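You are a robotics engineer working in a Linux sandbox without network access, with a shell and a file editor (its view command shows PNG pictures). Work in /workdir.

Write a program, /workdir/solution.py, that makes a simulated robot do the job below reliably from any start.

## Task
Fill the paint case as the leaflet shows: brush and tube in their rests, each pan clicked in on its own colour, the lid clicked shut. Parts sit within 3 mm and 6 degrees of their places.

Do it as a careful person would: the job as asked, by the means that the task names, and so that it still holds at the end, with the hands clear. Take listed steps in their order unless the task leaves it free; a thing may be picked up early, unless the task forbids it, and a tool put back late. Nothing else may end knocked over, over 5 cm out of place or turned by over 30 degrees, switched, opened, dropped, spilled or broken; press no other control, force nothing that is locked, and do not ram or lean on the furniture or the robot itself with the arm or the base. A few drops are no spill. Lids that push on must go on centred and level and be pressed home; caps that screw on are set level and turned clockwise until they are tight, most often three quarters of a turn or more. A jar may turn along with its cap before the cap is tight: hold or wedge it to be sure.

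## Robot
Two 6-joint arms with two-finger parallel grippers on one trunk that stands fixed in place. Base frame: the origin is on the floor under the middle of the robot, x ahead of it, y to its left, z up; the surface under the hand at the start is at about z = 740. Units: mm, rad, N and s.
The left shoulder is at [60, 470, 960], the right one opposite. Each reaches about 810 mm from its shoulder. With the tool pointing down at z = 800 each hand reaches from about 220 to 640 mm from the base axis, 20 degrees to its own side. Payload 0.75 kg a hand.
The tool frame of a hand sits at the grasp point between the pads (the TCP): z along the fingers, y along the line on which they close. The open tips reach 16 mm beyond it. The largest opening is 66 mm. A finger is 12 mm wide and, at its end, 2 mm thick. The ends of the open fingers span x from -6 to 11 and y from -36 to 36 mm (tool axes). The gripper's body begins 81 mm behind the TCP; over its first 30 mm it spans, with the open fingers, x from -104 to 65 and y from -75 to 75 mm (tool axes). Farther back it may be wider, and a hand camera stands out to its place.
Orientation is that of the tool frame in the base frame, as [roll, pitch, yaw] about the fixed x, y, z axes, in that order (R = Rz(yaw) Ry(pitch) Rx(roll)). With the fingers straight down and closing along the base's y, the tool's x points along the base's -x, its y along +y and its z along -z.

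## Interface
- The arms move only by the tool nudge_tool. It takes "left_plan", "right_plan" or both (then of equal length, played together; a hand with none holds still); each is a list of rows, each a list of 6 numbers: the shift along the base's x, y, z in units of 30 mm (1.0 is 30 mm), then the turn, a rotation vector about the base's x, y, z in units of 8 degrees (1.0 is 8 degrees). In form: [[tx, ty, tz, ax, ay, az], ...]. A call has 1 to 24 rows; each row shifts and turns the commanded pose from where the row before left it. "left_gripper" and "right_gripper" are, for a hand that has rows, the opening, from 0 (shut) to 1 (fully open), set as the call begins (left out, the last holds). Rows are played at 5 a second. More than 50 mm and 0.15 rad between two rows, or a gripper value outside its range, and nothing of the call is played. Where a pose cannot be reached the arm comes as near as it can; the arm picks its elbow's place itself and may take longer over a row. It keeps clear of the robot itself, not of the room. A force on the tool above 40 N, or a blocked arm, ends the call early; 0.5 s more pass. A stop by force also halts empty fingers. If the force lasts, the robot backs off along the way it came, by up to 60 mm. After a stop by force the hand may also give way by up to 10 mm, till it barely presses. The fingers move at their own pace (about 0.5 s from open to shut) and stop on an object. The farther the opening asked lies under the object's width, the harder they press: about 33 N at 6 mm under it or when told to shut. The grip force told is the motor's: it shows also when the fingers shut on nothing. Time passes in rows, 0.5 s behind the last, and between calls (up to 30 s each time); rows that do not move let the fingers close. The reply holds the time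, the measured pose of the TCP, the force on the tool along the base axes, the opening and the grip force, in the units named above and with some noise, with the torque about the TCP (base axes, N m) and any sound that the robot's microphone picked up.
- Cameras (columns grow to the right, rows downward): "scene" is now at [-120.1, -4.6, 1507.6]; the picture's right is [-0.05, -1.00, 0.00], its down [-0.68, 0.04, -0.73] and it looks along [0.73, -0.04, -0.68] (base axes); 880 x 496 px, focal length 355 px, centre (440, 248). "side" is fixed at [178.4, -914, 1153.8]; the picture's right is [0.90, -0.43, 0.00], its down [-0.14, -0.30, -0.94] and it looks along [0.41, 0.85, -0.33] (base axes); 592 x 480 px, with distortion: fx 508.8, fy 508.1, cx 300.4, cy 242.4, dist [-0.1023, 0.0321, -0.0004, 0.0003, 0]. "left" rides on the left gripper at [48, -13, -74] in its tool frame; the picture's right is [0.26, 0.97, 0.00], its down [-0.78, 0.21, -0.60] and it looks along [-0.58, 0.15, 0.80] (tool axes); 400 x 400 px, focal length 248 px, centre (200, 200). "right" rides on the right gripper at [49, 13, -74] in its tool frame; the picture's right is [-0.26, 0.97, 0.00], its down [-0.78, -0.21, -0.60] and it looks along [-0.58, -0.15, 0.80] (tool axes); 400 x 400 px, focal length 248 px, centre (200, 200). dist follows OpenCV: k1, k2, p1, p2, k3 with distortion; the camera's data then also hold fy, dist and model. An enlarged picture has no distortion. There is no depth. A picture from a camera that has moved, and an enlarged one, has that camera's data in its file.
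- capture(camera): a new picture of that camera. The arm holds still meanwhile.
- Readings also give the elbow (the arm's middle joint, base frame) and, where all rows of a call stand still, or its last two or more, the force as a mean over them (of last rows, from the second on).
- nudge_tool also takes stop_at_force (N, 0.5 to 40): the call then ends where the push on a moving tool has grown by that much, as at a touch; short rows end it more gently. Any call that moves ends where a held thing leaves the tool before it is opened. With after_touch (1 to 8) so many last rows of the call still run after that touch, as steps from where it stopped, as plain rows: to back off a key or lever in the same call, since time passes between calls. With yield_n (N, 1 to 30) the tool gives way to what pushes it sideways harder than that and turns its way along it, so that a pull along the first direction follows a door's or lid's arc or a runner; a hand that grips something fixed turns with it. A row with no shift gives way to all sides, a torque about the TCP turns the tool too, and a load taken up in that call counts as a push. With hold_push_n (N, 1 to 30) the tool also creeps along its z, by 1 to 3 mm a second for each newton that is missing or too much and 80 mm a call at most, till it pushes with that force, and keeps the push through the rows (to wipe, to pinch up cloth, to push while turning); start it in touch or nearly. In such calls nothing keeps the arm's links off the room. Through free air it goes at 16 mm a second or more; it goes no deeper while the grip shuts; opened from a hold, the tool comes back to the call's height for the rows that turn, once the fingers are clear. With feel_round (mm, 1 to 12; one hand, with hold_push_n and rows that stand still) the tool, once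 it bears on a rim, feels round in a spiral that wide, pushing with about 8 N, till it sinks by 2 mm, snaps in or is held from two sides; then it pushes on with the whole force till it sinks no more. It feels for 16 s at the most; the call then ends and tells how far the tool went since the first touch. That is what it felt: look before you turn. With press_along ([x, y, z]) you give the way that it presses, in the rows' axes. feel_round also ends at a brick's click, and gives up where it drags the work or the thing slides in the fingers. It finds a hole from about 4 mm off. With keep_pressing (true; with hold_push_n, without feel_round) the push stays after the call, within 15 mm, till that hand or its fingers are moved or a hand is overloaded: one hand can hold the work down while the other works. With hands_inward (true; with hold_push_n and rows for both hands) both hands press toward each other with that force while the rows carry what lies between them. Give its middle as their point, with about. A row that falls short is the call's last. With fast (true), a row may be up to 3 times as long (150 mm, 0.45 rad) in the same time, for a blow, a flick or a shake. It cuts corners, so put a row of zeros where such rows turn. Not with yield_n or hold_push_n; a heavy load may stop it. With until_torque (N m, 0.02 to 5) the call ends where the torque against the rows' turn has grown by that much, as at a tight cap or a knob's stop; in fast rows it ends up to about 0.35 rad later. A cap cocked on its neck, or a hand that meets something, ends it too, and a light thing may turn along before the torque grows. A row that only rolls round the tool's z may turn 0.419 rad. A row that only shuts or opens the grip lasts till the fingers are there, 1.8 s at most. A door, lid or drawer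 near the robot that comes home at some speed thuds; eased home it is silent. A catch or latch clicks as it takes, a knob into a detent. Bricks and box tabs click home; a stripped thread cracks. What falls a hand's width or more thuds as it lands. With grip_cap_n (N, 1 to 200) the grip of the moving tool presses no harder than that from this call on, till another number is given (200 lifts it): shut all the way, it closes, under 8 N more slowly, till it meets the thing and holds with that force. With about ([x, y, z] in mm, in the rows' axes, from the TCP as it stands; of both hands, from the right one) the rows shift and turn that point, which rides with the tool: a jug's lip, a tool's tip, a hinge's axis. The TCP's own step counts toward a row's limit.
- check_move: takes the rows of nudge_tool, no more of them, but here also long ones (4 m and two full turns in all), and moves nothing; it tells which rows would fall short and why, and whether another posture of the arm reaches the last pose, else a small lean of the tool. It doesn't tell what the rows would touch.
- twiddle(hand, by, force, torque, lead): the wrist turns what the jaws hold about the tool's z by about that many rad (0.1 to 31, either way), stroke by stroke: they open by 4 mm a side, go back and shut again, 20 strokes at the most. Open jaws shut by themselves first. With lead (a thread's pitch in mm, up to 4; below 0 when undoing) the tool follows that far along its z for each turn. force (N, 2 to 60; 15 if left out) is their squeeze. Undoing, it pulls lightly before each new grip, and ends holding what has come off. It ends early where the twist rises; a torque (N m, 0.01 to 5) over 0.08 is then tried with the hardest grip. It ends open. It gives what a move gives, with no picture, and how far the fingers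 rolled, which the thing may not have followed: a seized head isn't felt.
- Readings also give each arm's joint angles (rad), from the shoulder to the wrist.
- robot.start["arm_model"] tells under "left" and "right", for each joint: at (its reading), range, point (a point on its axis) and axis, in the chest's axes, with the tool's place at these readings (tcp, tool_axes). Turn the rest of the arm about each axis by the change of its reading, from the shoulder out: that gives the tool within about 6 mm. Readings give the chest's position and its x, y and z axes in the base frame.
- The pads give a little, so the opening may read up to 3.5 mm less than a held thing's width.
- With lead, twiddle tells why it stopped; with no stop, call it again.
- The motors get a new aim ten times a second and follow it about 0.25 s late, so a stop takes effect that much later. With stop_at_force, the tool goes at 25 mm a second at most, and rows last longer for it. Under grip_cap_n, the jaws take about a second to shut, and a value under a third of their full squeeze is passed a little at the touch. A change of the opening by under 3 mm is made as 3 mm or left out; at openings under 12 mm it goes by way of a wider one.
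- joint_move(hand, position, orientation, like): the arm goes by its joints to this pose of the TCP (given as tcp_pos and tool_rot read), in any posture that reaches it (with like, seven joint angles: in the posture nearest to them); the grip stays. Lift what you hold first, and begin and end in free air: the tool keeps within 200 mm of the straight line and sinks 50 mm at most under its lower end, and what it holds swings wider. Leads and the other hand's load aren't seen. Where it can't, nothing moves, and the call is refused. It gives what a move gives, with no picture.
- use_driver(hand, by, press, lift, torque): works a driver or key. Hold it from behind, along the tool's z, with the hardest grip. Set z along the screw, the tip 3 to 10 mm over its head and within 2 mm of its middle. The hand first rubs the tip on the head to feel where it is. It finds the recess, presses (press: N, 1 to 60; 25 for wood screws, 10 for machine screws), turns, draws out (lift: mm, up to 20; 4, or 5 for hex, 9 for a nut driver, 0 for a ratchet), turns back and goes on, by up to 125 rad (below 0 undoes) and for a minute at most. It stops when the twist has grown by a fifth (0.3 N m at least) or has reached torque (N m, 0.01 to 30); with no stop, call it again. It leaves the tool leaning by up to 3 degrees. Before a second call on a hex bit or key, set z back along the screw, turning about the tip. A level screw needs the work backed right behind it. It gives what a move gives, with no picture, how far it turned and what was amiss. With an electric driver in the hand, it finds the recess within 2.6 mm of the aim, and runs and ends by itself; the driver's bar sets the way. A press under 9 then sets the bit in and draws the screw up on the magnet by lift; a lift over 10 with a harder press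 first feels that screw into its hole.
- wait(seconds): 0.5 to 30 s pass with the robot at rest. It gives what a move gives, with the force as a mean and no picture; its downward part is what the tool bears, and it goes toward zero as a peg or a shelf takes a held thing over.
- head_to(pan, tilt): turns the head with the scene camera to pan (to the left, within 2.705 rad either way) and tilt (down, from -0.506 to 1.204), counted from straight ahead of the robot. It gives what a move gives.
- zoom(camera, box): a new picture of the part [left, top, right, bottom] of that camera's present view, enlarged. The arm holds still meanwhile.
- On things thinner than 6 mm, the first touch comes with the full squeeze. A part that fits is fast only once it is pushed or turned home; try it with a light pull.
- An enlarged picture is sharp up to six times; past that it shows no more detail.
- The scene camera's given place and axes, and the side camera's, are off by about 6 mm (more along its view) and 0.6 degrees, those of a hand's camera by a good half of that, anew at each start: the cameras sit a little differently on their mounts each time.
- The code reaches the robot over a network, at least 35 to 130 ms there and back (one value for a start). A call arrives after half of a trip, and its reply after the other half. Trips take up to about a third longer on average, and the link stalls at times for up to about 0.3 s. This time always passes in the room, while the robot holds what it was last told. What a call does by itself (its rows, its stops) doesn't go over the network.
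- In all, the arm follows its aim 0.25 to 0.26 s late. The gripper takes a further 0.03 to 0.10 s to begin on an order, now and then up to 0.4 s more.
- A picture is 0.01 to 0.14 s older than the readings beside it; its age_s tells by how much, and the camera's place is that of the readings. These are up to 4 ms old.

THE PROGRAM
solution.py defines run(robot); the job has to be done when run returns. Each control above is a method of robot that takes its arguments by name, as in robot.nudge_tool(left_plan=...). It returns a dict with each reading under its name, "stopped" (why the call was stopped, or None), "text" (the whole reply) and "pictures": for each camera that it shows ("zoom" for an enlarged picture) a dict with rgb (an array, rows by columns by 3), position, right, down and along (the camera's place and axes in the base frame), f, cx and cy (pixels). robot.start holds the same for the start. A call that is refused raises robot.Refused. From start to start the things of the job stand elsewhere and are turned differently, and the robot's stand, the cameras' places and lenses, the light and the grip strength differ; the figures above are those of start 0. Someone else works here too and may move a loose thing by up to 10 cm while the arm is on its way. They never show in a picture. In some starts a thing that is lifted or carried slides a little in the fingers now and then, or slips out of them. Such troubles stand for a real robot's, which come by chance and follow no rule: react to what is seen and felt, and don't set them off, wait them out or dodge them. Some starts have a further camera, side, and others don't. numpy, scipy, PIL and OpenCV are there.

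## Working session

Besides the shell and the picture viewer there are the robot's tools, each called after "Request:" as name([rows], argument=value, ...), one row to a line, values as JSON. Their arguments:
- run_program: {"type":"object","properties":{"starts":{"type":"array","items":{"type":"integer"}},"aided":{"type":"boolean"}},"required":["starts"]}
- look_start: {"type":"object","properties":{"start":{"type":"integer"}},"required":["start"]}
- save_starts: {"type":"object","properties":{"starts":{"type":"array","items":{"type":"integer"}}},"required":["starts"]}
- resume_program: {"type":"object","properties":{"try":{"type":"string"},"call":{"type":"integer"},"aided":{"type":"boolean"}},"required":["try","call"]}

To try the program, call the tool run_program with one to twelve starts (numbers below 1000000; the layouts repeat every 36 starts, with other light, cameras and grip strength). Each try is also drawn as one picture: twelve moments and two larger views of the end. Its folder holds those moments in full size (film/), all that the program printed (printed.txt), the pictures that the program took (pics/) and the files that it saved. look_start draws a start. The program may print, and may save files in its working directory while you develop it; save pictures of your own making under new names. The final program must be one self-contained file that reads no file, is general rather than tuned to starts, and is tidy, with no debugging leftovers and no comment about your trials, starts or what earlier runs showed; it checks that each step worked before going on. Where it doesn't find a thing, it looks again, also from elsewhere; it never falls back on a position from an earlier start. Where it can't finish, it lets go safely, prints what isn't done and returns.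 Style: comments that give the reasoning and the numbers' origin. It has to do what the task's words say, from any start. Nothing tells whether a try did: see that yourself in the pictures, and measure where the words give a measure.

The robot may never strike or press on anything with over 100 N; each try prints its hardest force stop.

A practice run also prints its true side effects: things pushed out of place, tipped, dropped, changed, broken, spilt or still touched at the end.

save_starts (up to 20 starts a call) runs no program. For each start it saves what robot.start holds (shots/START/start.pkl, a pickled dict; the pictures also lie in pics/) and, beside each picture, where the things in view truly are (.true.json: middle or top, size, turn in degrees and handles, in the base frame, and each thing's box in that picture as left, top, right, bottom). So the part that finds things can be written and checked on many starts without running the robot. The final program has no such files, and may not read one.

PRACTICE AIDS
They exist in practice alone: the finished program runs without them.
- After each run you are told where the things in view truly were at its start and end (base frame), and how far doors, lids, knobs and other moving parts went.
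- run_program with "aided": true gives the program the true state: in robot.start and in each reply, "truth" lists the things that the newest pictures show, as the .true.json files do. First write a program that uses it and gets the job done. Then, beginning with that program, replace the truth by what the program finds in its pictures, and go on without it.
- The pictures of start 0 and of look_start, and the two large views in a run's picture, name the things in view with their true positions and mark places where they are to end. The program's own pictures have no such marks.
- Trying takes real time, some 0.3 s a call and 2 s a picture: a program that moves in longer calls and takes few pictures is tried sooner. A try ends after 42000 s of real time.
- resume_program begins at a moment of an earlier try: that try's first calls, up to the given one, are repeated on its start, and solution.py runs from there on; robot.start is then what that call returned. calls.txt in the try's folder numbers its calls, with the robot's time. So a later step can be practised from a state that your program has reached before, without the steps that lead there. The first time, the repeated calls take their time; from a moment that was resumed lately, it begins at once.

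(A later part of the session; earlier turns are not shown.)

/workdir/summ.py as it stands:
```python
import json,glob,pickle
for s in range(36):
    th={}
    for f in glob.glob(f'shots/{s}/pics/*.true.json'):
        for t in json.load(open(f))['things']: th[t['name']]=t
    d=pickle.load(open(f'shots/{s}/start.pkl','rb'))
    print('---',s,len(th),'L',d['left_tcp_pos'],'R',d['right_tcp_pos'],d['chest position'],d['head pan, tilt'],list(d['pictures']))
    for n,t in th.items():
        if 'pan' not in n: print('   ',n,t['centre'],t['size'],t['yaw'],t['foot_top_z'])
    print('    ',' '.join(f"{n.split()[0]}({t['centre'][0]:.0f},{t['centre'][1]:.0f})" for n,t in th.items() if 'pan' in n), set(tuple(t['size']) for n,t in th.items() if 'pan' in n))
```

```bash
cd /workdir; ls -R runs/003_start0; cat runs/003_start0/calls.txt; head -30 runs/003_start0/printed.txt
```

```text
runs/003_start0:
calls.txt
film
film.png
pics
printed.txt
solution.py

runs/003_start0/film:
00_0s.png
01_0s.png
02_0s.png
03_4s.png
04_4s.png
05_4s.png
06_4s.png
07_4s.png
08_4s.png
09_5s.png
10_5s.png
11_5s.png

runs/003_start0/pics:
000_left.json
000_left.png
000_right.json
000_right.png
000_scene.json
000_scene.png
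000_side.json
000_side.png
003_scene.json
003_scene.png
004_zoom.json
004_zoom.png
005_zoom.json
005_zoom.png
006_zoom.json
006_zoom.png
007_zoom.json
007_zoom.png
008_zoom.json
008_zoom.png
009_zoom.json
009_zoom.png
010_zoom.json
010_zoom.png
011_zoom.json
011_zoom.png
1 3.0 s nudge_tool
2 4.1 s head_to
3 4.1 s capture
4 4.2 s zoom
5 4.2 s zoom
6 4.3 s zoom
7 4.4 s zoom
8 4.5 s zoom
9 4.5 s zoom
10 4.6 s zoom
11 4.7 s zoom
time_s: 3.0
left_tcp_pos: [251.7, 448.2, 1025.4]
left_tool_rot: [-3.14, -0.011, 3.14]
left_ft_force: [3.0, 0.0, 1.4]
left_wrist_torque: [-0.04, -0.11, 0.01]
left_width: 66.1
left_grip_force: 0.1
left_joint angles: [0.11, -0.543, 0.0, 2.189, 0.003, 1.506, 0.106]
left_elbow: [-44.0, 481.0, 1248.0]
right_tcp_pos: [250.4, -449.1, 1025.6]
right_tool_rot: [3.138, -0.014, -3.138]
right_ft_force: [3.4, 0.8, 1.5]
right_wrist_torque: [0.01, 0.09, 0.03]
right_width: 66.1
right_grip_force: 0.1
right_joint angles: [0.105, -0.546, 0.0, 2.192, 0.005, 1.51, 0.099]
right_elbow: [-44.9, -481.0, 1247.1]
left joints allow a turn about the tool's z of: [3.142, -2.967]
right joints allow a turn about the tool's z of: [2.967, -3.142]
chest position: [0.2, -0.0, 960.1]
chest axes: [[1.0, 0.0, 0.0], [0.0, 1.0, 0.0], [0.0, 0.0, 1.0]]
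head pan, tilt: [-0.052, 0.754]
dict_keys(['stopped', 'text', 'time_s', 'left_tcp_pos', 'left_tool_rot', 'left_ft_force', 'left_wrist_torque', 'left_width', 'left_grip_force', 'left_joint angles', 'left_elbow', 'right_tcp_pos', 'right_tool_rot', 'right_ft_force', 'right_wrist_torque', 'right_width', 'right_grip_force', 'right_joint angles', 'right_elbow', "left joints allow a turn about the tool's z of", "right joints allow a turn about the tool's z of", 'chest position', 'chest axes', 'head pan, tilt', 'truth', 'pictures']) dict_keys([])
time_s: 4.1
left_tcp_pos: [251.3, 448.3, 1025.1]
left_tool_rot: [-3.14, -0.011, 3.138]
left_ft_force: [2.9, 0.3, 0.5]
left_wrist_torque: [-0.02, -0.13, 0.03]
left_width: 66.1
left_grip_force: 0.1
```

View /workdir/runs/003_start0/pics/004_zoom.png

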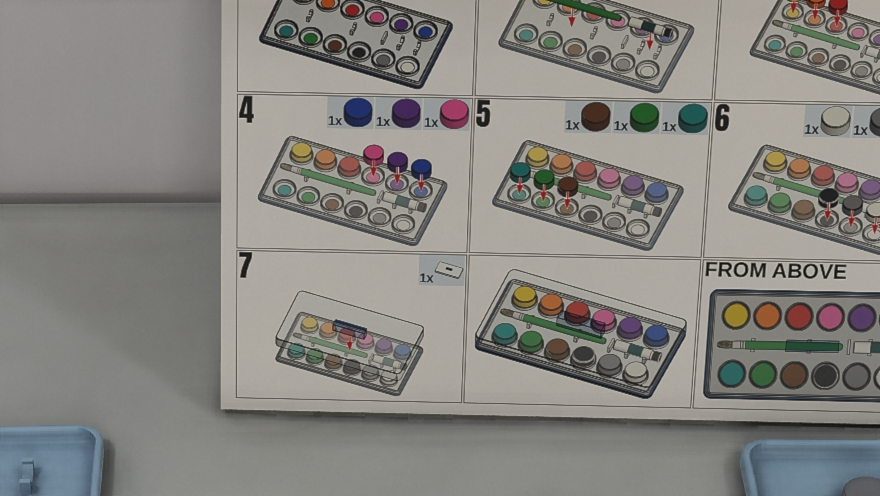

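View /workdir/runs/003_start0/pics/005_zoom.png

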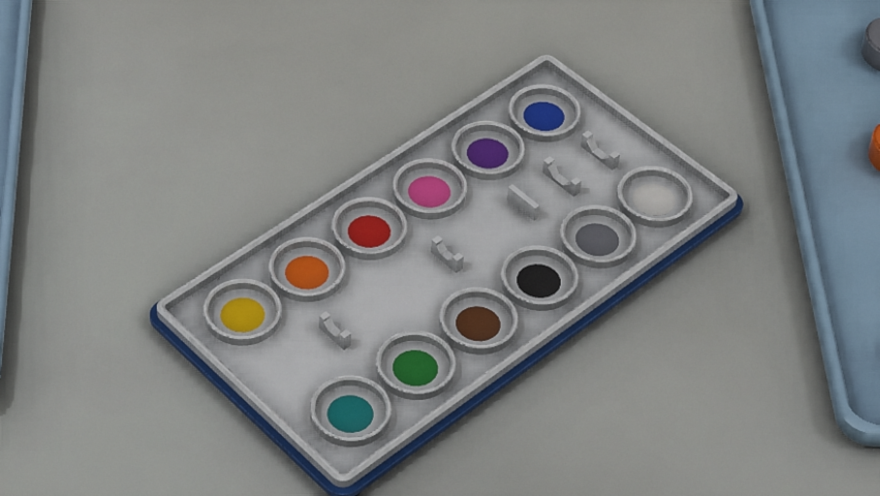

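View /workdir/runs/003_start0/pics/006_zoom.png

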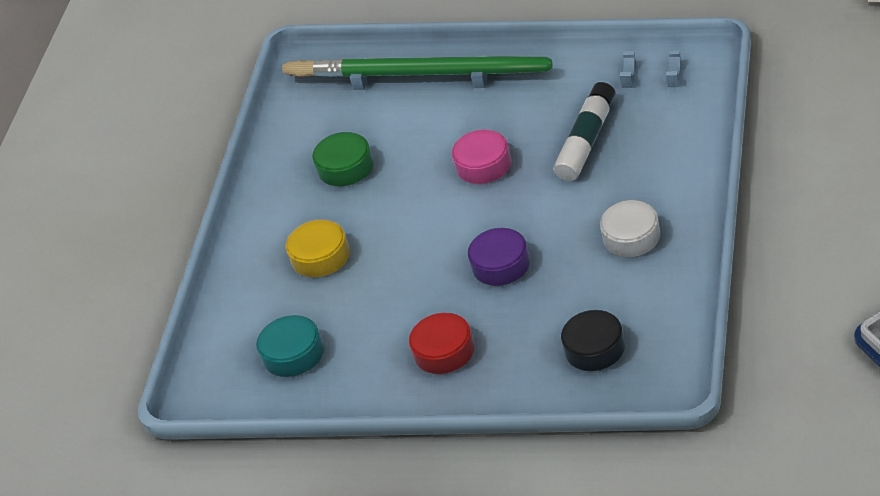

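View /workdir/runs/003_start0/pics/007_zoom.png

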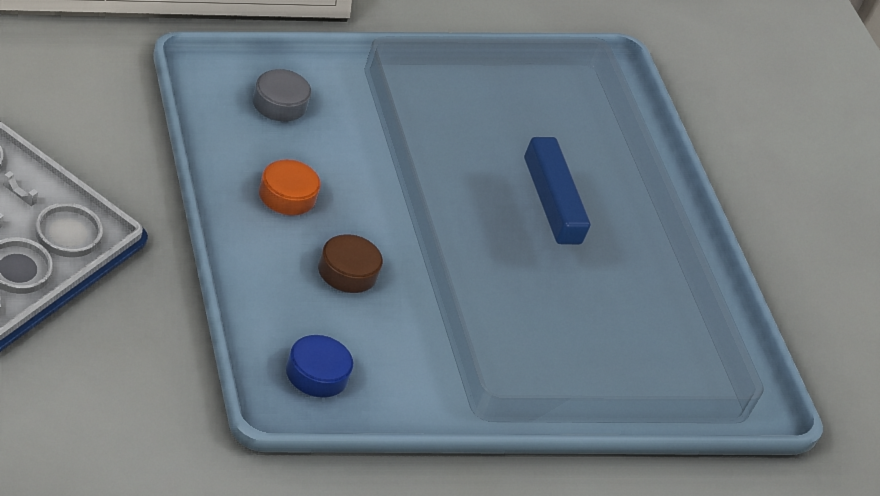

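View /workdir/runs/003_start0/pics/008_zoom.png

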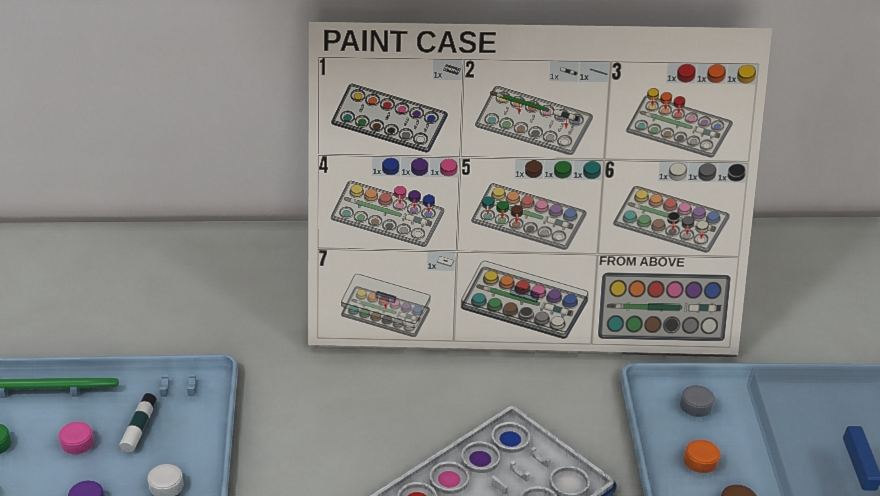

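View /workdir/runs/003_start0/film.png

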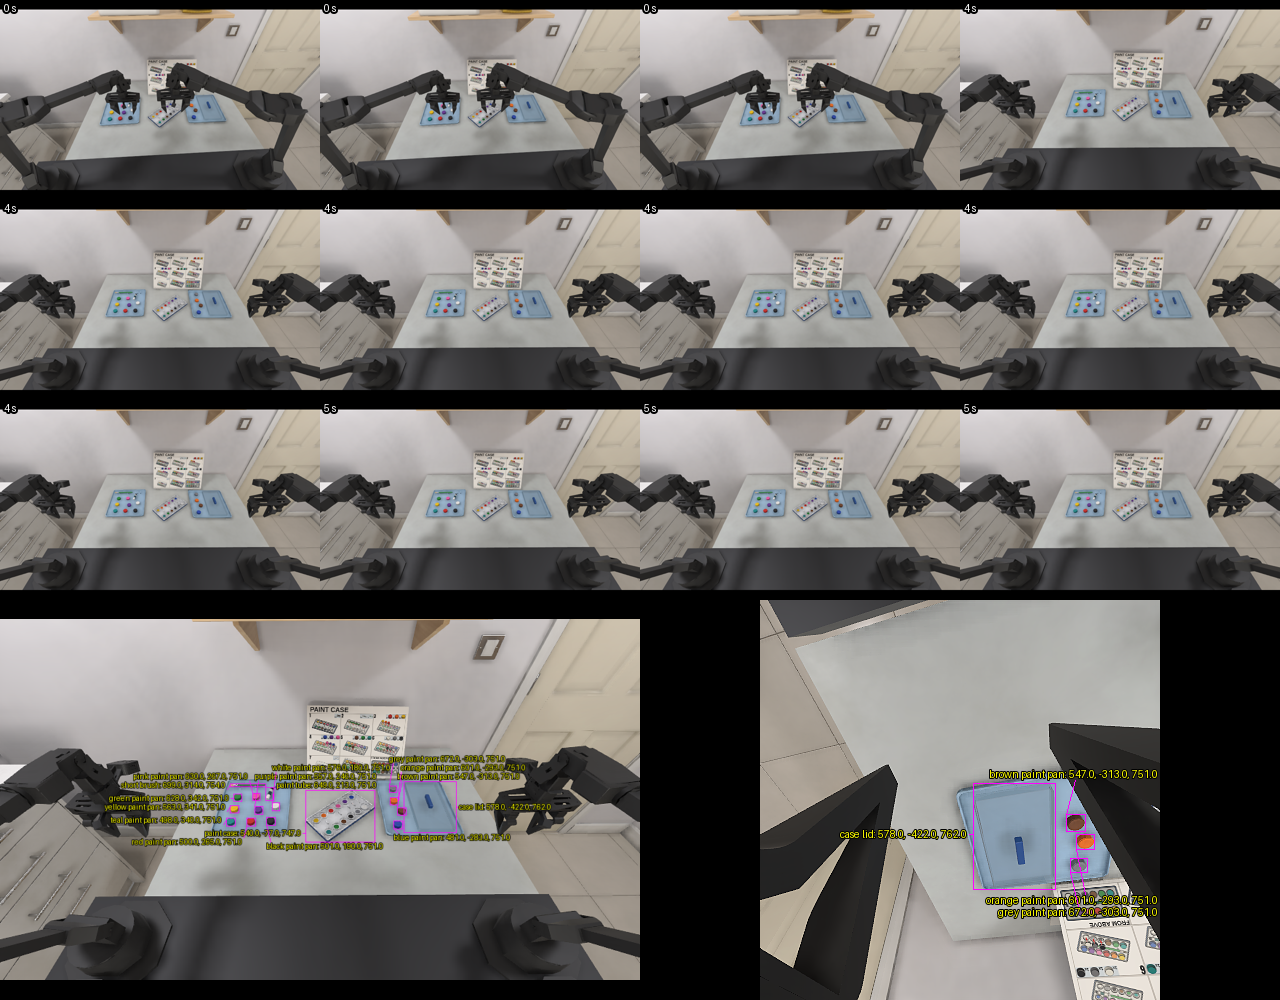

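```bash
cd /workdir; cat > solution.py <<'E'
import numpy as np, os, sys
from scipy.spatial.transform import Rotation as Rot
def run(robot):
    print(os.getcwd(), os.listdir('.'), os.path.exists('/workdir/summ.py'))
    s=robot.start
    def rows(d,n,a=(0,0,0)): return [[d[0]/30/n,d[1]/30/n,d[2]/30/n,a[0]/8/n,a[1]/8/n,a[2]/8/n]]*n
    l=np.array([250,450,1020])-s['left_tcp_pos']; r=np.array([250,-450,1020])-s['right_tcp_pos']
    o=robot.nudge_tool(left_plan=rows(l,12),right_plan=rows(r,12))
    o=robot.head_to(pan=0,tilt=0.8)
    o=robot.capture(camera='scene')
    p=o['pictures']['scene']
    robot.zoom(camera='scene',box=[484,195,528,220])
    robot.zoom(camera='scene',box=[450,140,510,175])
    o=robot.nudge_tool(right_plan=rows(np.array([200,290,-170]),12)); print(o['text'])
    o=robot.capture(camera='right')
    o=robot.capture(camera='side')
    robot.zoom(camera='side',box=[160,100,360,330])
    robot.zoom(camera='scene',box=[380,170,600,330])
    o=robot.nudge_tool(right_plan=rows(np.array([30,50,-50]),6),right_gripper=0.45); print(o['text'])
    o=robot.capture(camera='right')
    robot.zoom(camera='side',box=[160,100,360,330])
    o=robot.nudge_tool(right_plan=rows(np.array([0,0,0]),12,(0,0,90)),right_gripper=0.0); print(o['text'])
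    o=robot.capture(camera='right')
    robot.zoom(camera='side',box=[160,100,360,330])
    print(robot.check_move(right_plan=[[5,0,0,0,0,0]])['text'])
E
```

```text
(no output)
```

Request:
run_program(starts=[0], aided=true)

```text
start 0: the program ran to its end; ended at 13 s after 17 calls; force stops 0; side effects: none; picture: runs/004_start0/film.png
truly, at the start (base frame, mm): paint case middle [540.0, -77.0, 747.0], turned -50.0 degrees; short brush middle [699.0, 314.0, 754.0], turned -89.0 degrees; paint tube middle [649.0, 213.0, 751.0], turned -12.0 degrees; teal paint pan middle [498.0, 340.0, 751.0], turned 91.0 degrees; red paint pan middle [500.0, 265.0, 751.0], turned 91.0 degrees; black paint pan middle [501.0, 190.0, 751.0], turned 91.0 degrees; yellow paint pan middle [563.0, 341.0, 751.0], turned 91.0 degrees; purple paint pan middle [557.0, 246.0, 751.0], turned -151.0 degrees; white paint pan middle [576.0, 180.0, 751.0], turned -102.0 degrees; green paint pan middle [628.0, 342.0, 751.0], turned 91.0 degrees; pink paint pan middle [630.0, 267.0, 751.0], turned 91.0 degrees; blue paint pan middle [481.0, -283.0, 751.0], turned 89.0 degrees; brown paint pan middle [547.0, -313.0, 751.0], turned -108.0 degrees; orange paint pan middle [601.0, -293.0, 751.0], turned 56.0 degrees; grey paint pan middle [672.0, -303.0, 751.0], turned 175.0 degrees; case lid middle [578.0, -422.0, 762.0], turned -1.0 degrees
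truly, at the end (base frame, mm): paint case middle [540.0, -77.0, 747.0], turned -50.0 degrees; short brush middle [699.0, 314.0, 754.0], turned -89.0 degrees; paint tube middle [649.0, 213.0, 751.0], turned -12.0 degrees; teal paint pan middle [498.0, 340.0, 751.0], turned 91.0 degrees; red paint pan middle [500.0, 265.0, 751.0], turned 91.0 degrees; black paint pan middle [501.0, 190.0, 751.0], turned 91.0 degrees; yellow paint pan middle [563.0, 341.0, 751.0], turned 91.0 degrees; purple paint pan middle [557.0, 246.0, 751.0], turned -151.0 degrees; white paint pan middle [576.0, 180.0, 751.0], turned -102.0 degrees; green paint pan middle [628.0, 342.0, 751.0], turned 91.0 degrees; pink paint pan middle [630.0, 267.0, 751.0], turned 91.0 degrees; blue paint pan middle [481.0, -283.0, 751.0], turned 89.0 degrees; brown paint pan middle [547.0, -313.0, 751.0], turned -108.0 degrees; orange paint pan middle [601.0, -293.0, 751.0], turned 56.0 degrees; grey paint pan middle [672.0, -303.0, 751.0], turned 175.0 degrees; case lid middle [578.0, -422.0, 762.0], turned -1.0 degrees
025.1]
left_tool_rot: [-3.14, -0.014, 3.138]
left_ft_force: [1.6, -0.5, 0.3]
left_wrist_torque: [-0.03, -0.14, -0.01]
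left_width: 66.1
left_grip_force: 0.0
left_joint angles: [0.108, -0.545, 0.0, 2.19, 0.003, 1.51, 0.105]
left_elbow: [-44.0, 480.8, 1246.8]
right_tcp_pos: [446.0, -164.9, 851.2]
right_tool_rot: [-3.133, -0.012, -3.136]
right_ft_force: [-4.0, -2.8, 0.0]
right_wrist_torque: [0.03, -0.06, 0.02]
right_width: 66.1
right_grip_force: 0.2
right_joint angles: [0.668, 0.609, 0.0, 1.375, 0.002, 1.171, 0.66]
right_elbow: [233.1, -332.9, 1172.1]
right joints allow a turn about the tool's z of: [2.269, -3.665]
chest position: [0.2, -0.0, 960.1]
chest axes: [[1.0, 0.0, 0.0], [0.0, 1.0, 0.0], [0.0, 0.0, 1.0]]
head pan, tilt: [-0.002, 0.798]
time_s: 9.2
left_tcp_pos: [250.3, 449.0, 1025.0]
left_tool_rot: [-3.14, -0.014, 3.138]
left_ft_force: [1.1, 0.0, -0.4]
left_wrist_torque: [-0.07, -0.1, 0.03]
left_width: 66.1
left_grip_force: 0.1
left_joint angles: [0.108, -0.545, 0.0, 2.192, 0.003, 1.51, 0.105]
left_elbow: [-44.0, 480.8, 1246.8]
right_tcp_pos: [476.4, -114.6, 799.9]
right_tool_rot: [-3.131, -0.01, -3.136]
right_ft_force: [-3.5, -3.8, 1.2]
right_wrist_torque: [0.08, -0.04, -0.04]
right_width: 30.1
right_grip_force: 0.0
right_joint angles: [0.707, 0.881, 0.0, 1.047, 0.0, 1.227, 0.702]
right_elbow: [264.9, -294.8, 1105.2]
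right joints allow a turn about the tool's z of: [2.269, -3.665]
chest position: [0.2, -0.0, 960.1]
chest axes: [[1.0, 0.0, 0.0], [0.0, 1.0, 0.0], [0.0, 0.0, 1.0]]
head pan, tilt: [-0.002, 0.798]
time_s: 12.3
left_tcp_pos: [250.0, 449.1, 1024.9]
left_tool_rot: [-3.14, -0.016, 3.138]
left_ft_force: [1.6, -1.1, -0.2]
left_wrist_torque: [-0.07, -0.08, 0.04]
left_width: 66.1
left_grip_force: 0.1
left_joint angles: [0.108, -0.546, 0.0, 2.192, 0.003, 1.511, 0.105]
left_elbow: [-44.0, 480.8, 1246.8]
right_tcp_pos: [476.9, -113.7, 800.0]
right_tool_rot: [3.124, -0.012, -1.576]
right_ft_force: [-4.6, -4.3, 0.4]
right_wrist_torque: [0.08, -0.04, 0.01]
right_width: 0.0
right_grip_force: 26.0
right_joint angles: [0.707, 0.892, 0.0, 1.028, 0.002, 1.244, -0.86]
right_elbow: [266.0, -294.0, 1102.1]
right joints allow a turn about the tool's z of: [3.84, -2.094]
chest position: [0.2, -0.0, 960.1]
chest axes: [[1.0, 0.0, 0.0], [0.0, 1.0, 0.0], [0.0, 0.0, 1.0]]
head pan, tilt: [-0.002, 0.798]
right hand would fall short: row 1 (row 1: joint 2 at its end (1 is at the shoulder); short by 87.0 mm and 0.0 rad; no clear posture reaches the last pose from here)
```

```bash
cd /workdir; head -1 runs/004_start0/printed.txt; ls runs/004_start0/pics | grep png | tr '\n' ' '; cat > mont.py <<'E'
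import sys,cv2,numpy as np
# usage: mont.py out cols height files...
out,cols,h=sys.argv[1],int(sys.argv[2]),int(sys.argv[3])
ims=[]
for f in sys.argv[4:]:
    im=cv2.imread(f); s=h/im.shape[0]
    im=cv2.resize(im,(int(im.shape[1]*s),h),interpolation=cv2.INTER_AREA if s<1 else cv2.INTER_CUBIC)
    cv2.putText(im,f.split('/')[-1][:-4],(3,14),0,0.45,(0,0,255),1)
    ims.append(im)
rows=[np.hstack(ims[i:i+cols]) for i in range(0,len(ims),cols)]
w=max(r.shape[1] for r in rows)
cv2.imwrite(out,np.vstack([np.pad(r,((0,0),(0,w-r.shape[1]),(0,0))) for r in rows]))
E
cd runs/004_start0/pics; python3 /workdir/mont.py /workdir/pics/a.png 2 400 004_zoom.png 005_zoom.png;  python3 /workdir/mont.py /workdir/pics/b.png 3 480 007_right.png 012_right.png 015_right.png 009_zoom.png 013_zoom.png 016_zoom.png
```

```text
/workdir/runs/004_start0 ['.link', 'solution.py', 'printed.txt', 'pics'] True
000_left.png 000_right.png 000_scene.png 000_side.png 003_scene.png 004_zoom.png 005_zoom.png 007_right.png 008_side.png 009_zoom.png 010_zoom.png 013_right.png 014_zoom.png 016_right.png 017_zoom.png [ WARN:0@0.018] global loadsave.cpp:275 findDecoder imread_('012_right.png'): can't open/read file: check file path/integrity
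Traceback (most recent call last):
  File "/workdir/mont.py", line 6, in <module>
    im=cv2.imread(f); s=h/im.shape[0]
                          ^^^^^^^^
AttributeError: 'NoneType' object has no attribute 'shape'
```

View /workdir/pics/a.png

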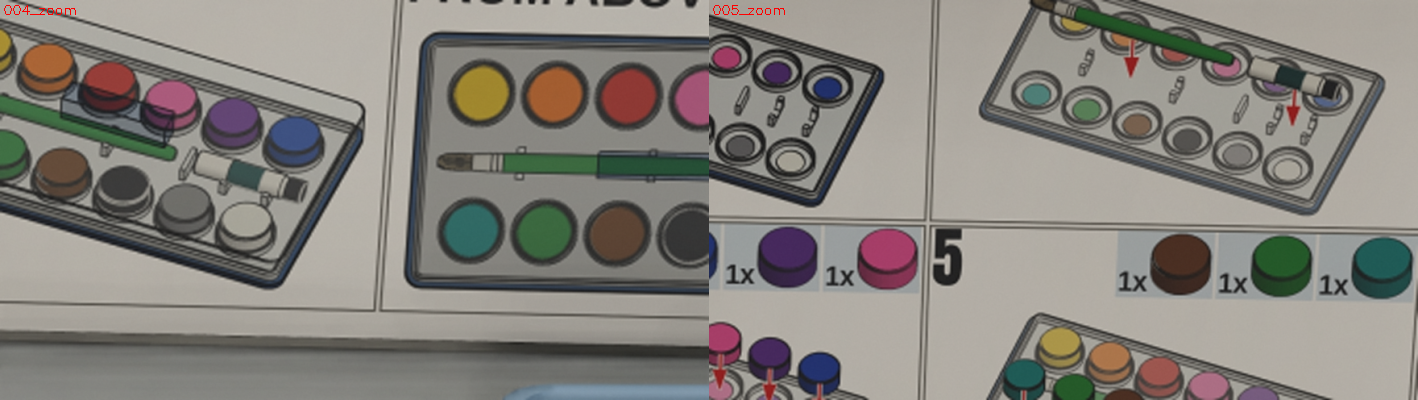

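View /workdir/pics/b.png

```text
The path /workdir/pics/b.png does not exist. Please provide a valid path.
```

```bash
cd /workdir/runs/004_start0/pics; python3 /workdir/mont.py /workdir/pics/b.png 3 480 007_right.png 013_right.png 016_right.png 009_zoom.png 014_zoom.png 017_zoom.png
```

```text
(no output)
```

View /workdir/pics/b.png

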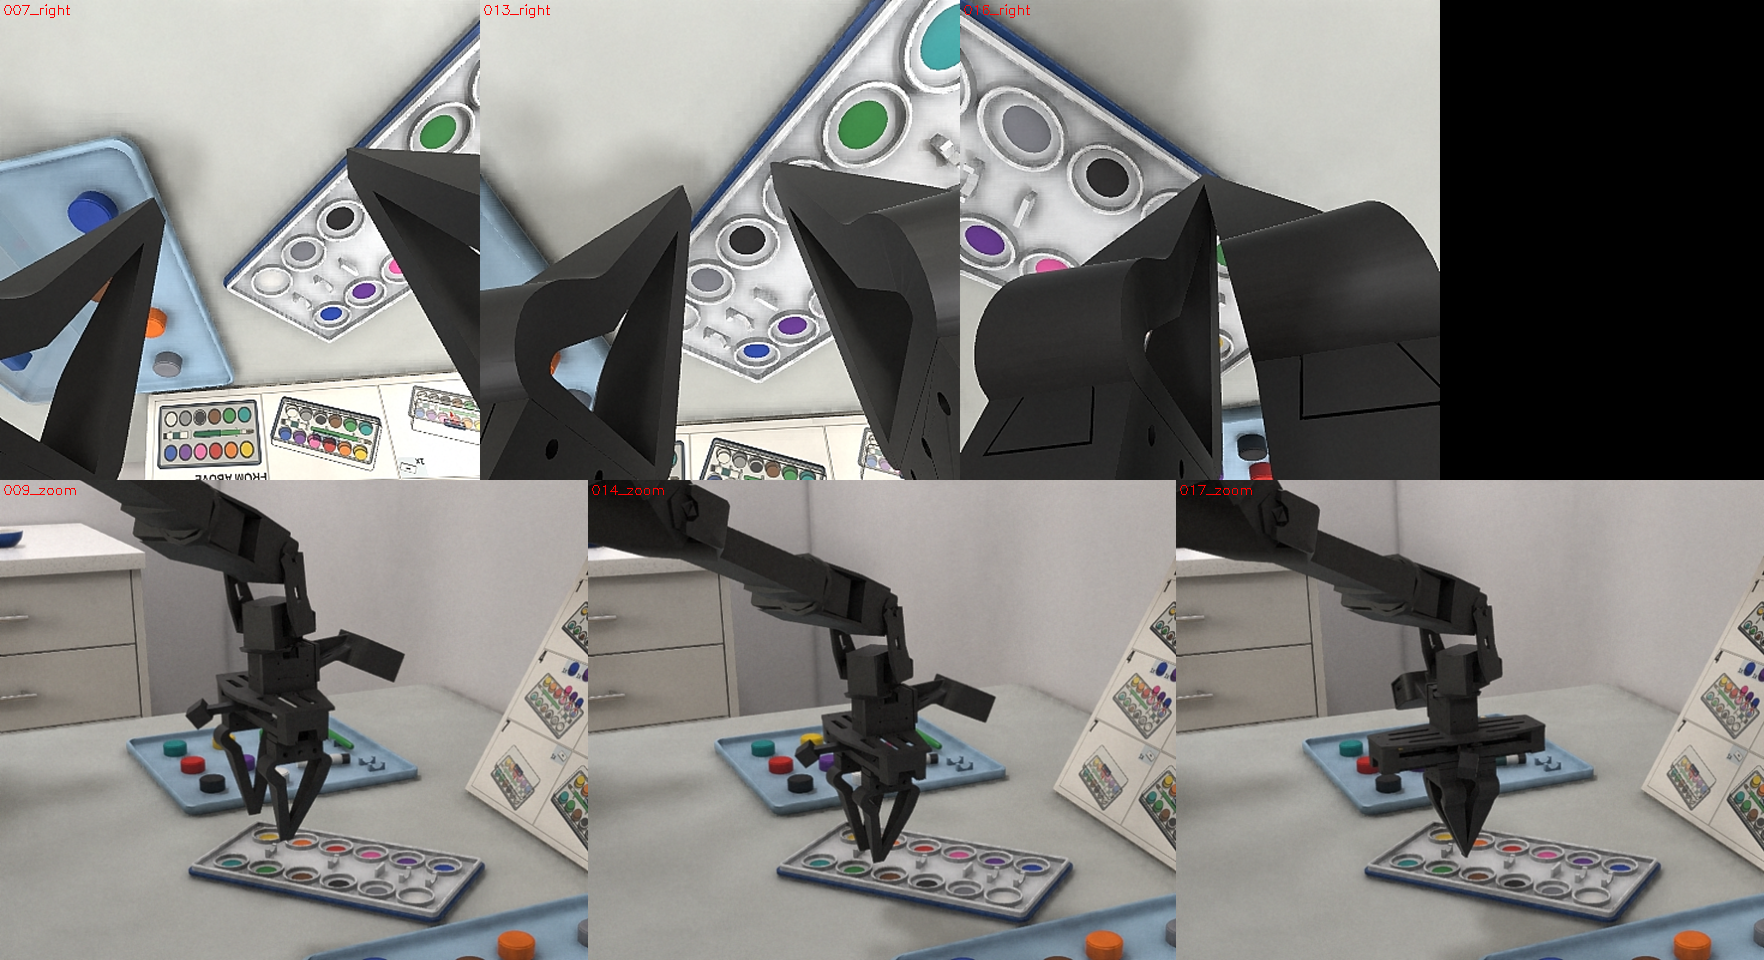

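View /workdir/runs/004_start0/pics/010_zoom.png

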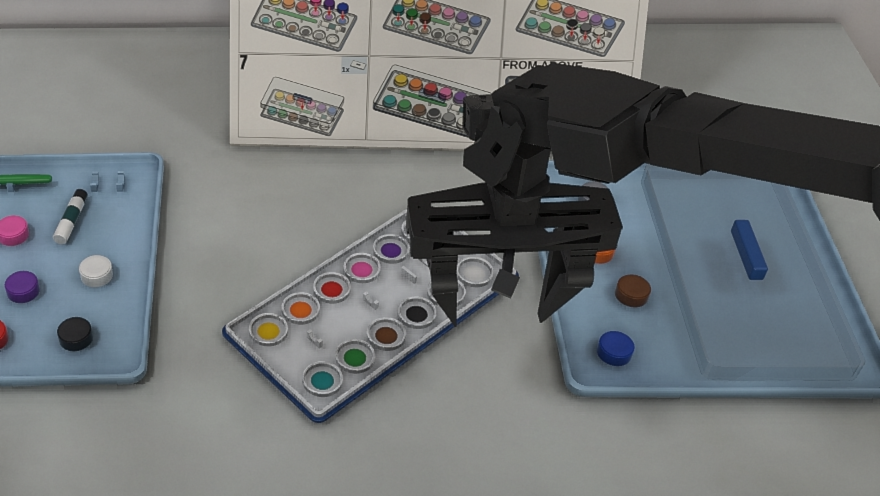

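```bash
cd /workdir; mkdir -p dev; cat > dev/u.py <<'E'
import json,cv2,numpy as np
def load(p):
    p=p[:-4] if p.endswith('.png') else p
    c=json.load(open(p+'.json'))
    for k in ('position','right','down','along'): c[k]=np.array(c[k])
    c['rgb']=cv2.imread(p+'.png')[:,:,::-1].copy()
    return c
def proj(c,P):
    d=np.asarray(P,float)-c['position']; z=d@c['along']
    return np.stack([c['cx']+c['f']*(d@c['right'])/z, c['cy']+c['f']*(d@c['down'])/z],-1)
def back(c,uv,z):
    uv=np.asarray(uv,float)
    r=c['along']+((uv[...,0:1]-c['cx'])*c['right']+(uv[...,1:2]-c['cy'])*c['down'])/c['f']
    return c['position']+r*((z-c['position'][2])/r[...,2:3])
def ortho(c,cx,cy,yaw,z,w,h,s):
    X,Y=np.meshgrid((np.arange(int(w*s))+.5)/s-w/2, h/2-(np.arange(int(h*s))+.5)/s)
    a=np.radians(yaw)
    P=np.stack([cx+X*np.cos(a)-Y*np.sin(a),cy+X*np.sin(a)+Y*np.cos(a),np.full_like(X,z)],-1)
    uv=proj(c,P).astype(np.float32)-.5
    return cv2.remap(c['rgb'],uv[...,0],uv[...,1],cv2.INTER_CUBIC)
def save(p,im): cv2.imwrite(p,np.ascontiguousarray(im[:,:,::-1]))
E
python3 - <<'E'
import sys; sys.path.insert(0,'dev')
from u import *
c=load('runs/003_start0/pics/005_zoom')
uv=[(242,314),(306,272),(369,231),(429,191),(487,153),(543,116),(350,413),(415,367),(478,323),(538,281),(597,239),(654,197)]
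P=back(c,uv,745); m=P.mean(0); print(m)
d=P[5]-P[0]+P[11]-P[6]; yaw=np.degrees(np.arctan2(d[1],d[0])); print(yaw)
a=np.radians(yaw); R=np.array([[np.cos(a),np.sin(a)],[-np.sin(a),np.cos(a)]])
print(((P-m)[:,:2]@R.T).round(1))
save('pics/a.png',ortho(c,m[0],m[1],yaw,745,300,170,5))
c=load('runs/003_start0/pics/003_scene')
save('pics/b.png',ortho(c,500,0,-90,740,1500,900,0.8))
E
```

```text
[541.96467022 -82.27299842 745.        ]
-49.30595640056334
[[-95.4  36.3]
 [-57.5  36.2]
 [-19.   35.9]
 [ 19.4  36.1]
 [ 57.5  35.9]
 [ 95.6  36. ]
 [-95.8 -35.9]
 [-57.6 -36. ]
 [-19.3 -36.2]
 [ 18.4 -36.4]
 [ 57.2 -36.3]
 [ 96.6 -35.6]]
```

View /workdir/pics/a.png

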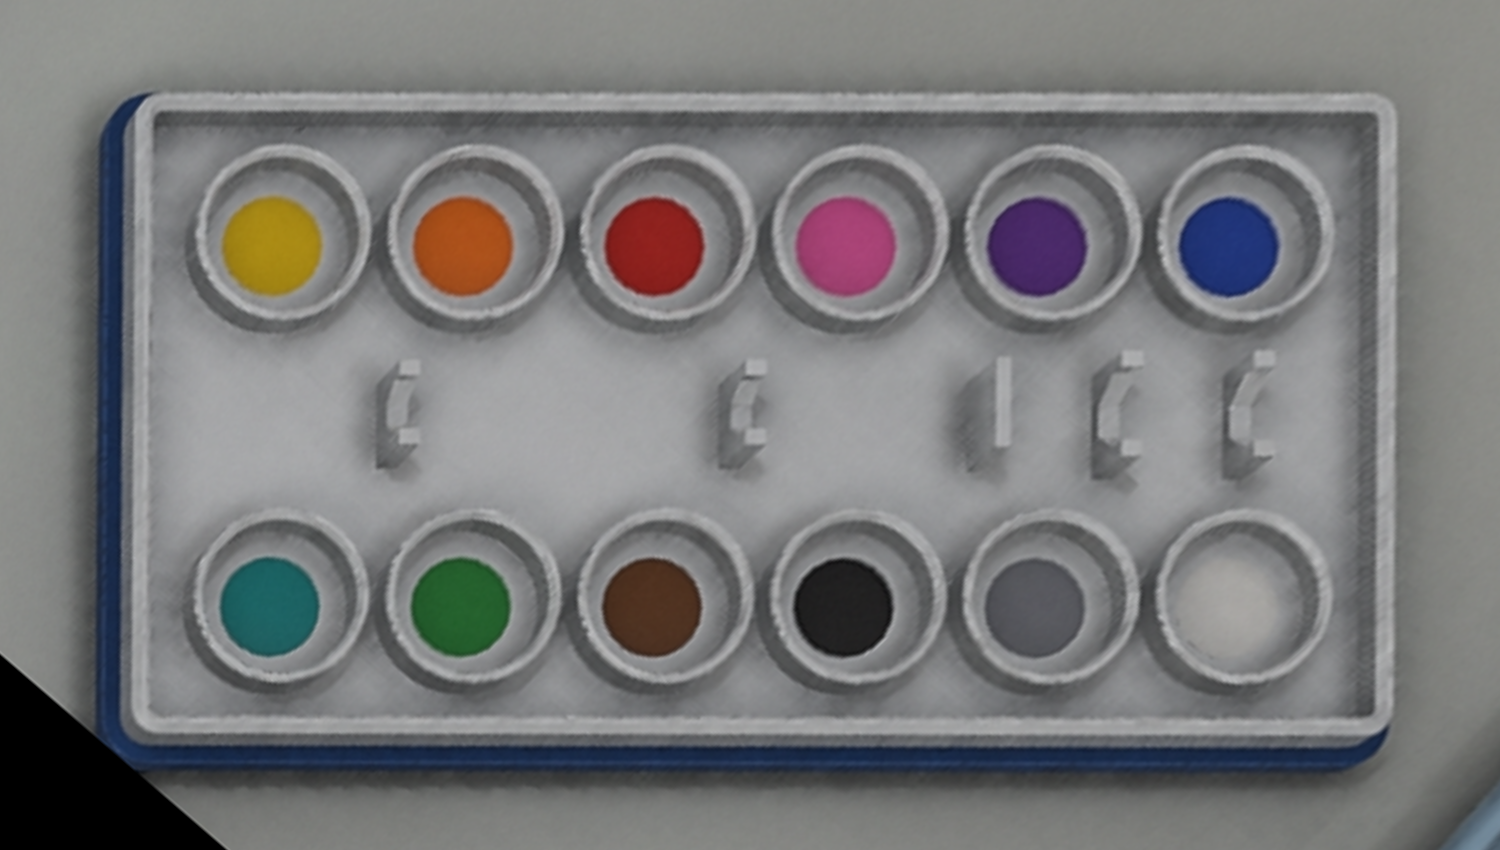

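View /workdir/pics/b.png

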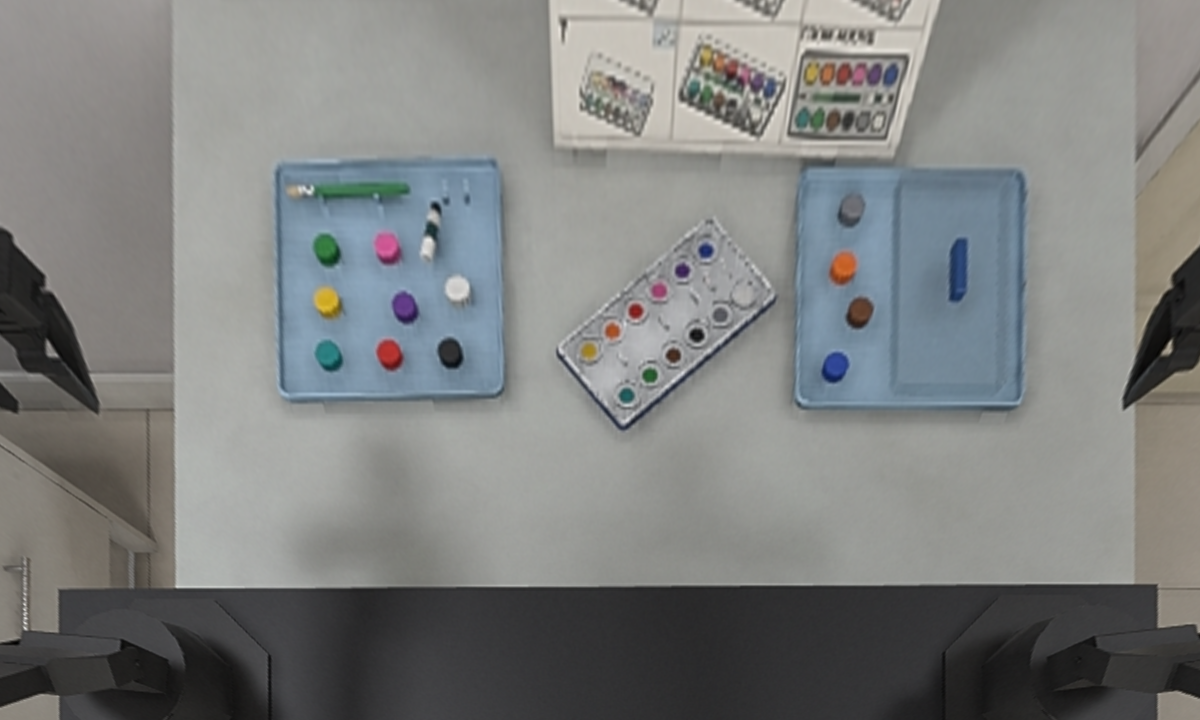

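```bash
cd /workdir; cat > dev/kin.py <<'E'
import numpy as np
from scipy.spatial.transform import Rotation as Rot
def rv(v): return Rot.from_rotvec(np.asarray(v,float)).as_matrix()
def vr(R): return Rot.from_matrix(R).as_rotvec()
def T(R,p):
    M=np.eye(4); M[:3,:3]=R; M[:3,3]=p; return M
J6=[0,1,3,4,5,6]
class Kin:
    def __init__(s,start,h):
        m=start['arm_model'][h]; c=np.array(start['chest position'])
        s.q0=np.array(m['at'])[J6]; s.rng=np.array(m['range'])[J6]
        s.pt=np.array(m['point'])[J6]+c; ax=np.array(m['axis'])[J6]; s.ax=ax/np.linalg.norm(ax,axis=1)[:,None]
        s.T0=T(Rot.from_matrix(np.array(m['tool_axes']).T).as_matrix(),np.array(m['tcp'])+c)
    def fk(s,q,jac=False):
        M=np.eye(4); A=[];P=[]
        for a,p,d in zip(s.ax,s.pt,q-s.q0):
            A.append(M[:3,:3]@a); P.append(M[:3,:3]@p+M[:3,3])
            R=rv(a*d); M=M@T(R,p-R@p)
        M=M@s.T0
        if not jac: return M
        A=np.array(A);P=np.array(P)
        return M,np.vstack([np.cross(A,M[:3,3]-P).T,A.T])
    def ik(s,G,q):
        q=q.copy()
        for i in range(50):
            M,J=s.fk(q,True); e=np.r_[G[:3,3]-M[:3,3],200*vr(G[:3,:3]@M[:3,:3].T)]
            if np.linalg.norm(e)<.01: break
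            J=J*np.r_[1,1,1,200,200,200][:,None]
            d=np.linalg.solve(J.T@J+10*np.eye(6),J.T@e); d*=min(1,.3/abs(d).max()); q=np.clip(q+d,s.rng[:,0],s.rng[:,1])
        return q,np.linalg.norm(e)
def pose(o,h): return T(Rot.from_euler('xyz',o[h+'_tool_rot']).as_matrix(),o[h+'_tcp_pos'])
def joints(o,h): return np.array(o[h+'_joint angles'])[J6]
def toolR(az,tilt=0,spin=0):
    "fingers lean by tilt deg toward azimuth az; camera on the near side for spin 0"
    R0=np.diag([-1.,1,-1])
    return rv([0,0,np.radians(az)])@rv([0,-np.radians(tilt),0])@R0@rv([0,0,np.radians(spin)])
class Arm:
    def __init__(s,robot,h):
        s.r=robot;s.h=h;s.k=Kin(robot.start,h); s.o=robot.start; s.cmd=pose(s.o,h)
    def rows(s,Gs,step=30,rstep=7,n=None):
        rows=[];c=s.cmd
        for G in Gs:
            d=G[:3,3]-c[:3,3]; w=np.degrees(vr(G[:3,:3]@c[:3,:3].T))
            k=n or max(1,int(np.ceil(max(np.linalg.norm(d)/step,np.linalg.norm(w)/rstep))))
            rows+= [list(map(float,np.r_[d/30/k,w/8/k]))]*k; c=G
        return rows
    def go(s,G,grip=None,step=30,rstep=7,n=None,still=0,**kw):
        Gs=G if isinstance(G,list) else [G]
        rows=s.rows(Gs,step,rstep,n)+[[0.]*6]*still
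        if grip is not None: kw[s.h+'_gripper']=grip
        for i in range(0,len(rows),24):
            s.o=s.r.nudge_tool(**{s.h+'_plan':rows[i:i+24]},**kw)
            if s.o['stopped']: print('STOP',s.o['stopped']); break
        s.cmd=Gs[-1]
        return s.o
    def shift(s,d,**kw):
        G=s.cmd.copy(); G[:3,3]+=d; return s.go(G,**kw)
    @property
    def T(s): return pose(s.o,s.h)
    @property
    def q(s): return joints(s.o,s.h)
    @property
    def F(s): return np.array(s.o[s.h+'_ft_force'])
    def lag(s):
        return s.k.ik(s.cmd,s.q)[0]-s.k.ik(s.T,s.q)[0]
    def rep(s,tag=''):
        print(tag,'cmd',s.cmd[:3,3].round(1),'err',(s.T[:3,3]-s.cmd[:3,3]).round(1),'lag',(s.lag()*1000).round(1),'F',s.F,'w',s.o[s.h+'_width'],s.o[s.h+'_grip_force'],'t',s.o['time_s'])
np.set_printoptions(suppress=True,linewidth=200)
E
cat > solution.py <<'E'
import sys; sys.path.insert(0,'/workdir/dev')
from kin import *
def run(robot):
    L=Arm(robot,'left'); R=Arm(robot,'right')
    print('fk',(L.k.fk(L.q)-L.T).round(3))
    R.go(T(toolR(0),[250,-450,1020]))
    L.go(T(toolR(-60,20),[330,-20,820])); L.rep('arr')
    print('fk',(L.k.fk(L.q)-L.T).round(3),L.q)
    L.o=robot.wait(seconds=1);L.rep('wait')
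    L.o=robot.wait(seconds=3);L.rep('wait')
    u=np.array([np.cos(np.radians(-60)),np.sin(np.radians(-60)),0]); t=np.array([-u[1],u[0],0])
    for nm,a in (('rad',u),('tan',t),('z',np.array([0,0,1.]))):
        for d in [3]*4+[-3]*8+[3]*4:
            L.shift(a*d); L.rep(nm+str(d))
E
```

```text
(no output)
```

Request:
run_program(starts=[0])

```text
start 0: the program ran to its end; ended at 48 s after 52 calls; force stops 0; side effects: none; picture: runs/005_start0/film.png
truly, at the start (base frame, mm): paint case middle [540.0, -77.0, 747.0], turned -50.0 degrees; short brush middle [699.0, 314.0, 754.0], turned -89.0 degrees; paint tube middle [649.0, 213.0, 751.0], turned -12.0 degrees; teal paint pan middle [498.0, 340.0, 751.0], turned 91.0 degrees; red paint pan middle [500.0, 265.0, 751.0], turned 91.0 degrees; black paint pan middle [501.0, 190.0, 751.0], turned 91.0 degrees; yellow paint pan middle [563.0, 341.0, 751.0], turned 91.0 degrees; purple paint pan middle [557.0, 246.0, 751.0], turned -151.0 degrees; white paint pan middle [576.0, 180.0, 751.0], turned -102.0 degrees; green paint pan middle [628.0, 342.0, 751.0], turned 91.0 degrees; pink paint pan middle [630.0, 267.0, 751.0], turned 91.0 degrees; blue paint pan middle [481.0, -283.0, 751.0], turned 89.0 degrees; brown paint pan middle [547.0, -313.0, 751.0], turned -108.0 degrees; orange paint pan middle [601.0, -293.0, 751.0], turned 56.0 degrees; grey paint pan middle [672.0, -303.0, 751.0], turned 175.0 degrees; case lid middle [578.0, -422.0, 762.0], turned -1.0 degrees
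truly, at the end (base frame, mm): paint case middle [540.0, -77.0, 747.0], turned -50.0 degrees; short brush middle [699.0, 314.0, 754.0], turned -89.0 degrees; paint tube middle [649.0, 213.0, 751.0], turned -12.0 degrees; teal paint pan middle [498.0, 340.0, 751.0], turned 91.0 degrees; red paint pan middle [500.0, 265.0, 751.0], turned 91.0 degrees; black paint pan middle [501.0, 190.0, 751.0], turned 91.0 degrees; yellow paint pan middle [563.0, 341.0, 751.0], turned 91.0 degrees; purple paint pan middle [557.0, 246.0, 751.0], turned -151.0 degrees; white paint pan middle [576.0, 180.0, 751.0], turned -102.0 degrees; green paint pan middle [628.0, 342.0, 751.0], turned 91.0 degrees; pink paint pan middle [630.0, 267.0, 751.0], turned 91.0 degrees; blue paint pan middle [481.0, -283.0, 751.0], turned 89.0 degrees; brown paint pan middle [547.0, -313.0, 751.0], turned -108.0 degrees; orange paint pan middle [601.0, -293.0, 751.0], turned 56.0 degrees; grey paint pan middle [672.0, -303.0, 751.0], turned 175.0 degrees; case lid middle [578.0, -422.0, 762.0], turned -1.0 degrees
2 -24.5 820. ] err [-3.9  2.9 -1.3] lag [  0.9   7.  -16.1 -20.4   0.6  13. ] F [-0.6  3.1  1.5] w 66.1 0.0 t 33.0
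tan3 cmd [324.8 -23.  820. ] err [-3.1  3.4 -1.4] lag [  2.7   7.  -16.4 -20.7   0.9  16.9] F [-1.3  2.7  1. ] w 66.1 0.1 t 33.8
tan3 cmd [327.4 -21.5 820. ] err [-2.3  3.6 -1.5] lag [  4.1   6.2 -15.3 -20.3   0.4  16. ] F [-1.4  2.1  0.8] w 66.1 0.0 t 34.5
tan3 cmd [330. -20. 820.] err [-3.3  2.9 -1.4] lag [  1.7   6.  -14.4 -19.   -0.3  12.7] F [-1.7  3.2  0.9] w 66.1 0.1 t 35.3
z3 cmd [330. -20. 823.] err [-2.6  3.5 -4.5] lag [  3.4   0.2 -15.  -19.3   4.   16.4] F [-0.6  2.4 -0.1] w 66.1 0.0 t 36.1
z3 cmd [330. -20. 826.] err [-3.5  5.1 -8.1] lag [  3.4  -4.1 -18.7 -19.4   4.   16.4] F [-2.1  2.3 -0.9] w 66.1 0.0 t 36.8
z3 cmd [330. -20. 829.] err [ -4.2   6.2 -11.5] lag [  3.3  -8.3 -22.6 -19.4   7.1  16.1] F [-1.6  1.7 -1.7] w 66.1 0.0 t 37.6
z3 cmd [330. -20. 832.] err [ -4.6   6.7 -14.4] lag [  3.1 -13.5 -22.6 -19.3   7.4  15.8] F [-1.   1.  -1.6] w 66.1 0.1 t 38.4
z-3 cmd [330. -20. 829.] err [ -4.5   6.5 -11.1] lag [  3.1  -8.6 -19.2 -19.4  -1.   15.8] F [ 0.4 -0.1 -1.2] w 66.1 0.0 t 39.1
z-3 cmd [330. -20. 826.] err [-4.   5.4 -7.4] lag [  3.3  -3.1 -16.8 -20.9  -2.9  17.3] F [ 0.4  0.5 -0.3] w 66.1 0.0 t 39.9
z-3 cmd [330. -20. 823.] err [-3.   4.1 -3.9] lag [  3.3   1.2 -13.2 -19.4  -3.8  16.3] F [0.3 1.4 0.8] w 66.1 0.0 t 40.6
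z-3 cmd [330. -20. 820.] err [-2.6  3.1 -0.6] lag [  3.4   6.9 -13.1 -20.9  -2.6  17.7] F [-0.6  0.9  1.1] w 66.1 0.1 t 41.4
z-3 cmd [330. -20. 817.] err [-2.1  2.6  1.4] lag [  3.8   9.3 -10.4 -21.2  -5.7  18.3] F [-1.2  1.   2.1] w 66.1 0.1 t 42.2
z-3 cmd [330. -20. 814.] err [-1.6  1.8  3.3] lag [  3.4  12.   -9.6 -19.5  -4.2  16.8] F [ 0.3 -0.9  1. ] w 66.1 0.1 t 42.9
z-3 cmd [330. -20. 811.] err [-1.5  1.3  3. ] lag [  3.5  11.   -9.3 -21.2  -1.4  18.4] F [ 0.6 -0.2  1.9] w 66.1 0.1 t 43.7
z-3 cmd [330. -20. 808.] err [-1.2  1.   3.1] lag [  3.3  10.8  -9.2 -19.7   0.6  17.1] F [ 1.5 -1.3  2. ] w 66.1 0.1 t 44.5
z3 cmd [330. -20. 811.] err [-1.4  1.4 -0.4] lag [  3.8   4.9 -11.1 -21.5   6.4  18.9] F [-0.2 -0.6  0.5] w 66.1 0.0 t 45.2
z3 cmd [330. -20. 814.] err [-2.3  2.7 -3.8] lag [  3.5   0.4 -13.9 -21.4   6.7  18.4] F [ 0.2 -1.7  0.9] w 66.1 0.0 t 46.0
z3 cmd [330. -20. 817.] err [-2.7  3.4 -7.2] lag [  3.5  -6.3 -12.5 -21.4   5.   18.3] F [ 0.8 -1.5 -0.6] w 66.1 0.0 t 46.8
z3 cmd [330. -20. 820.] err [ -3.    4.5 -10.4] lag [  4.1 -10.8 -15.  -21.7   7.   19. ] F [ 0.7 -1.7 -1.6] w 66.1 0.1 t 47.5
```

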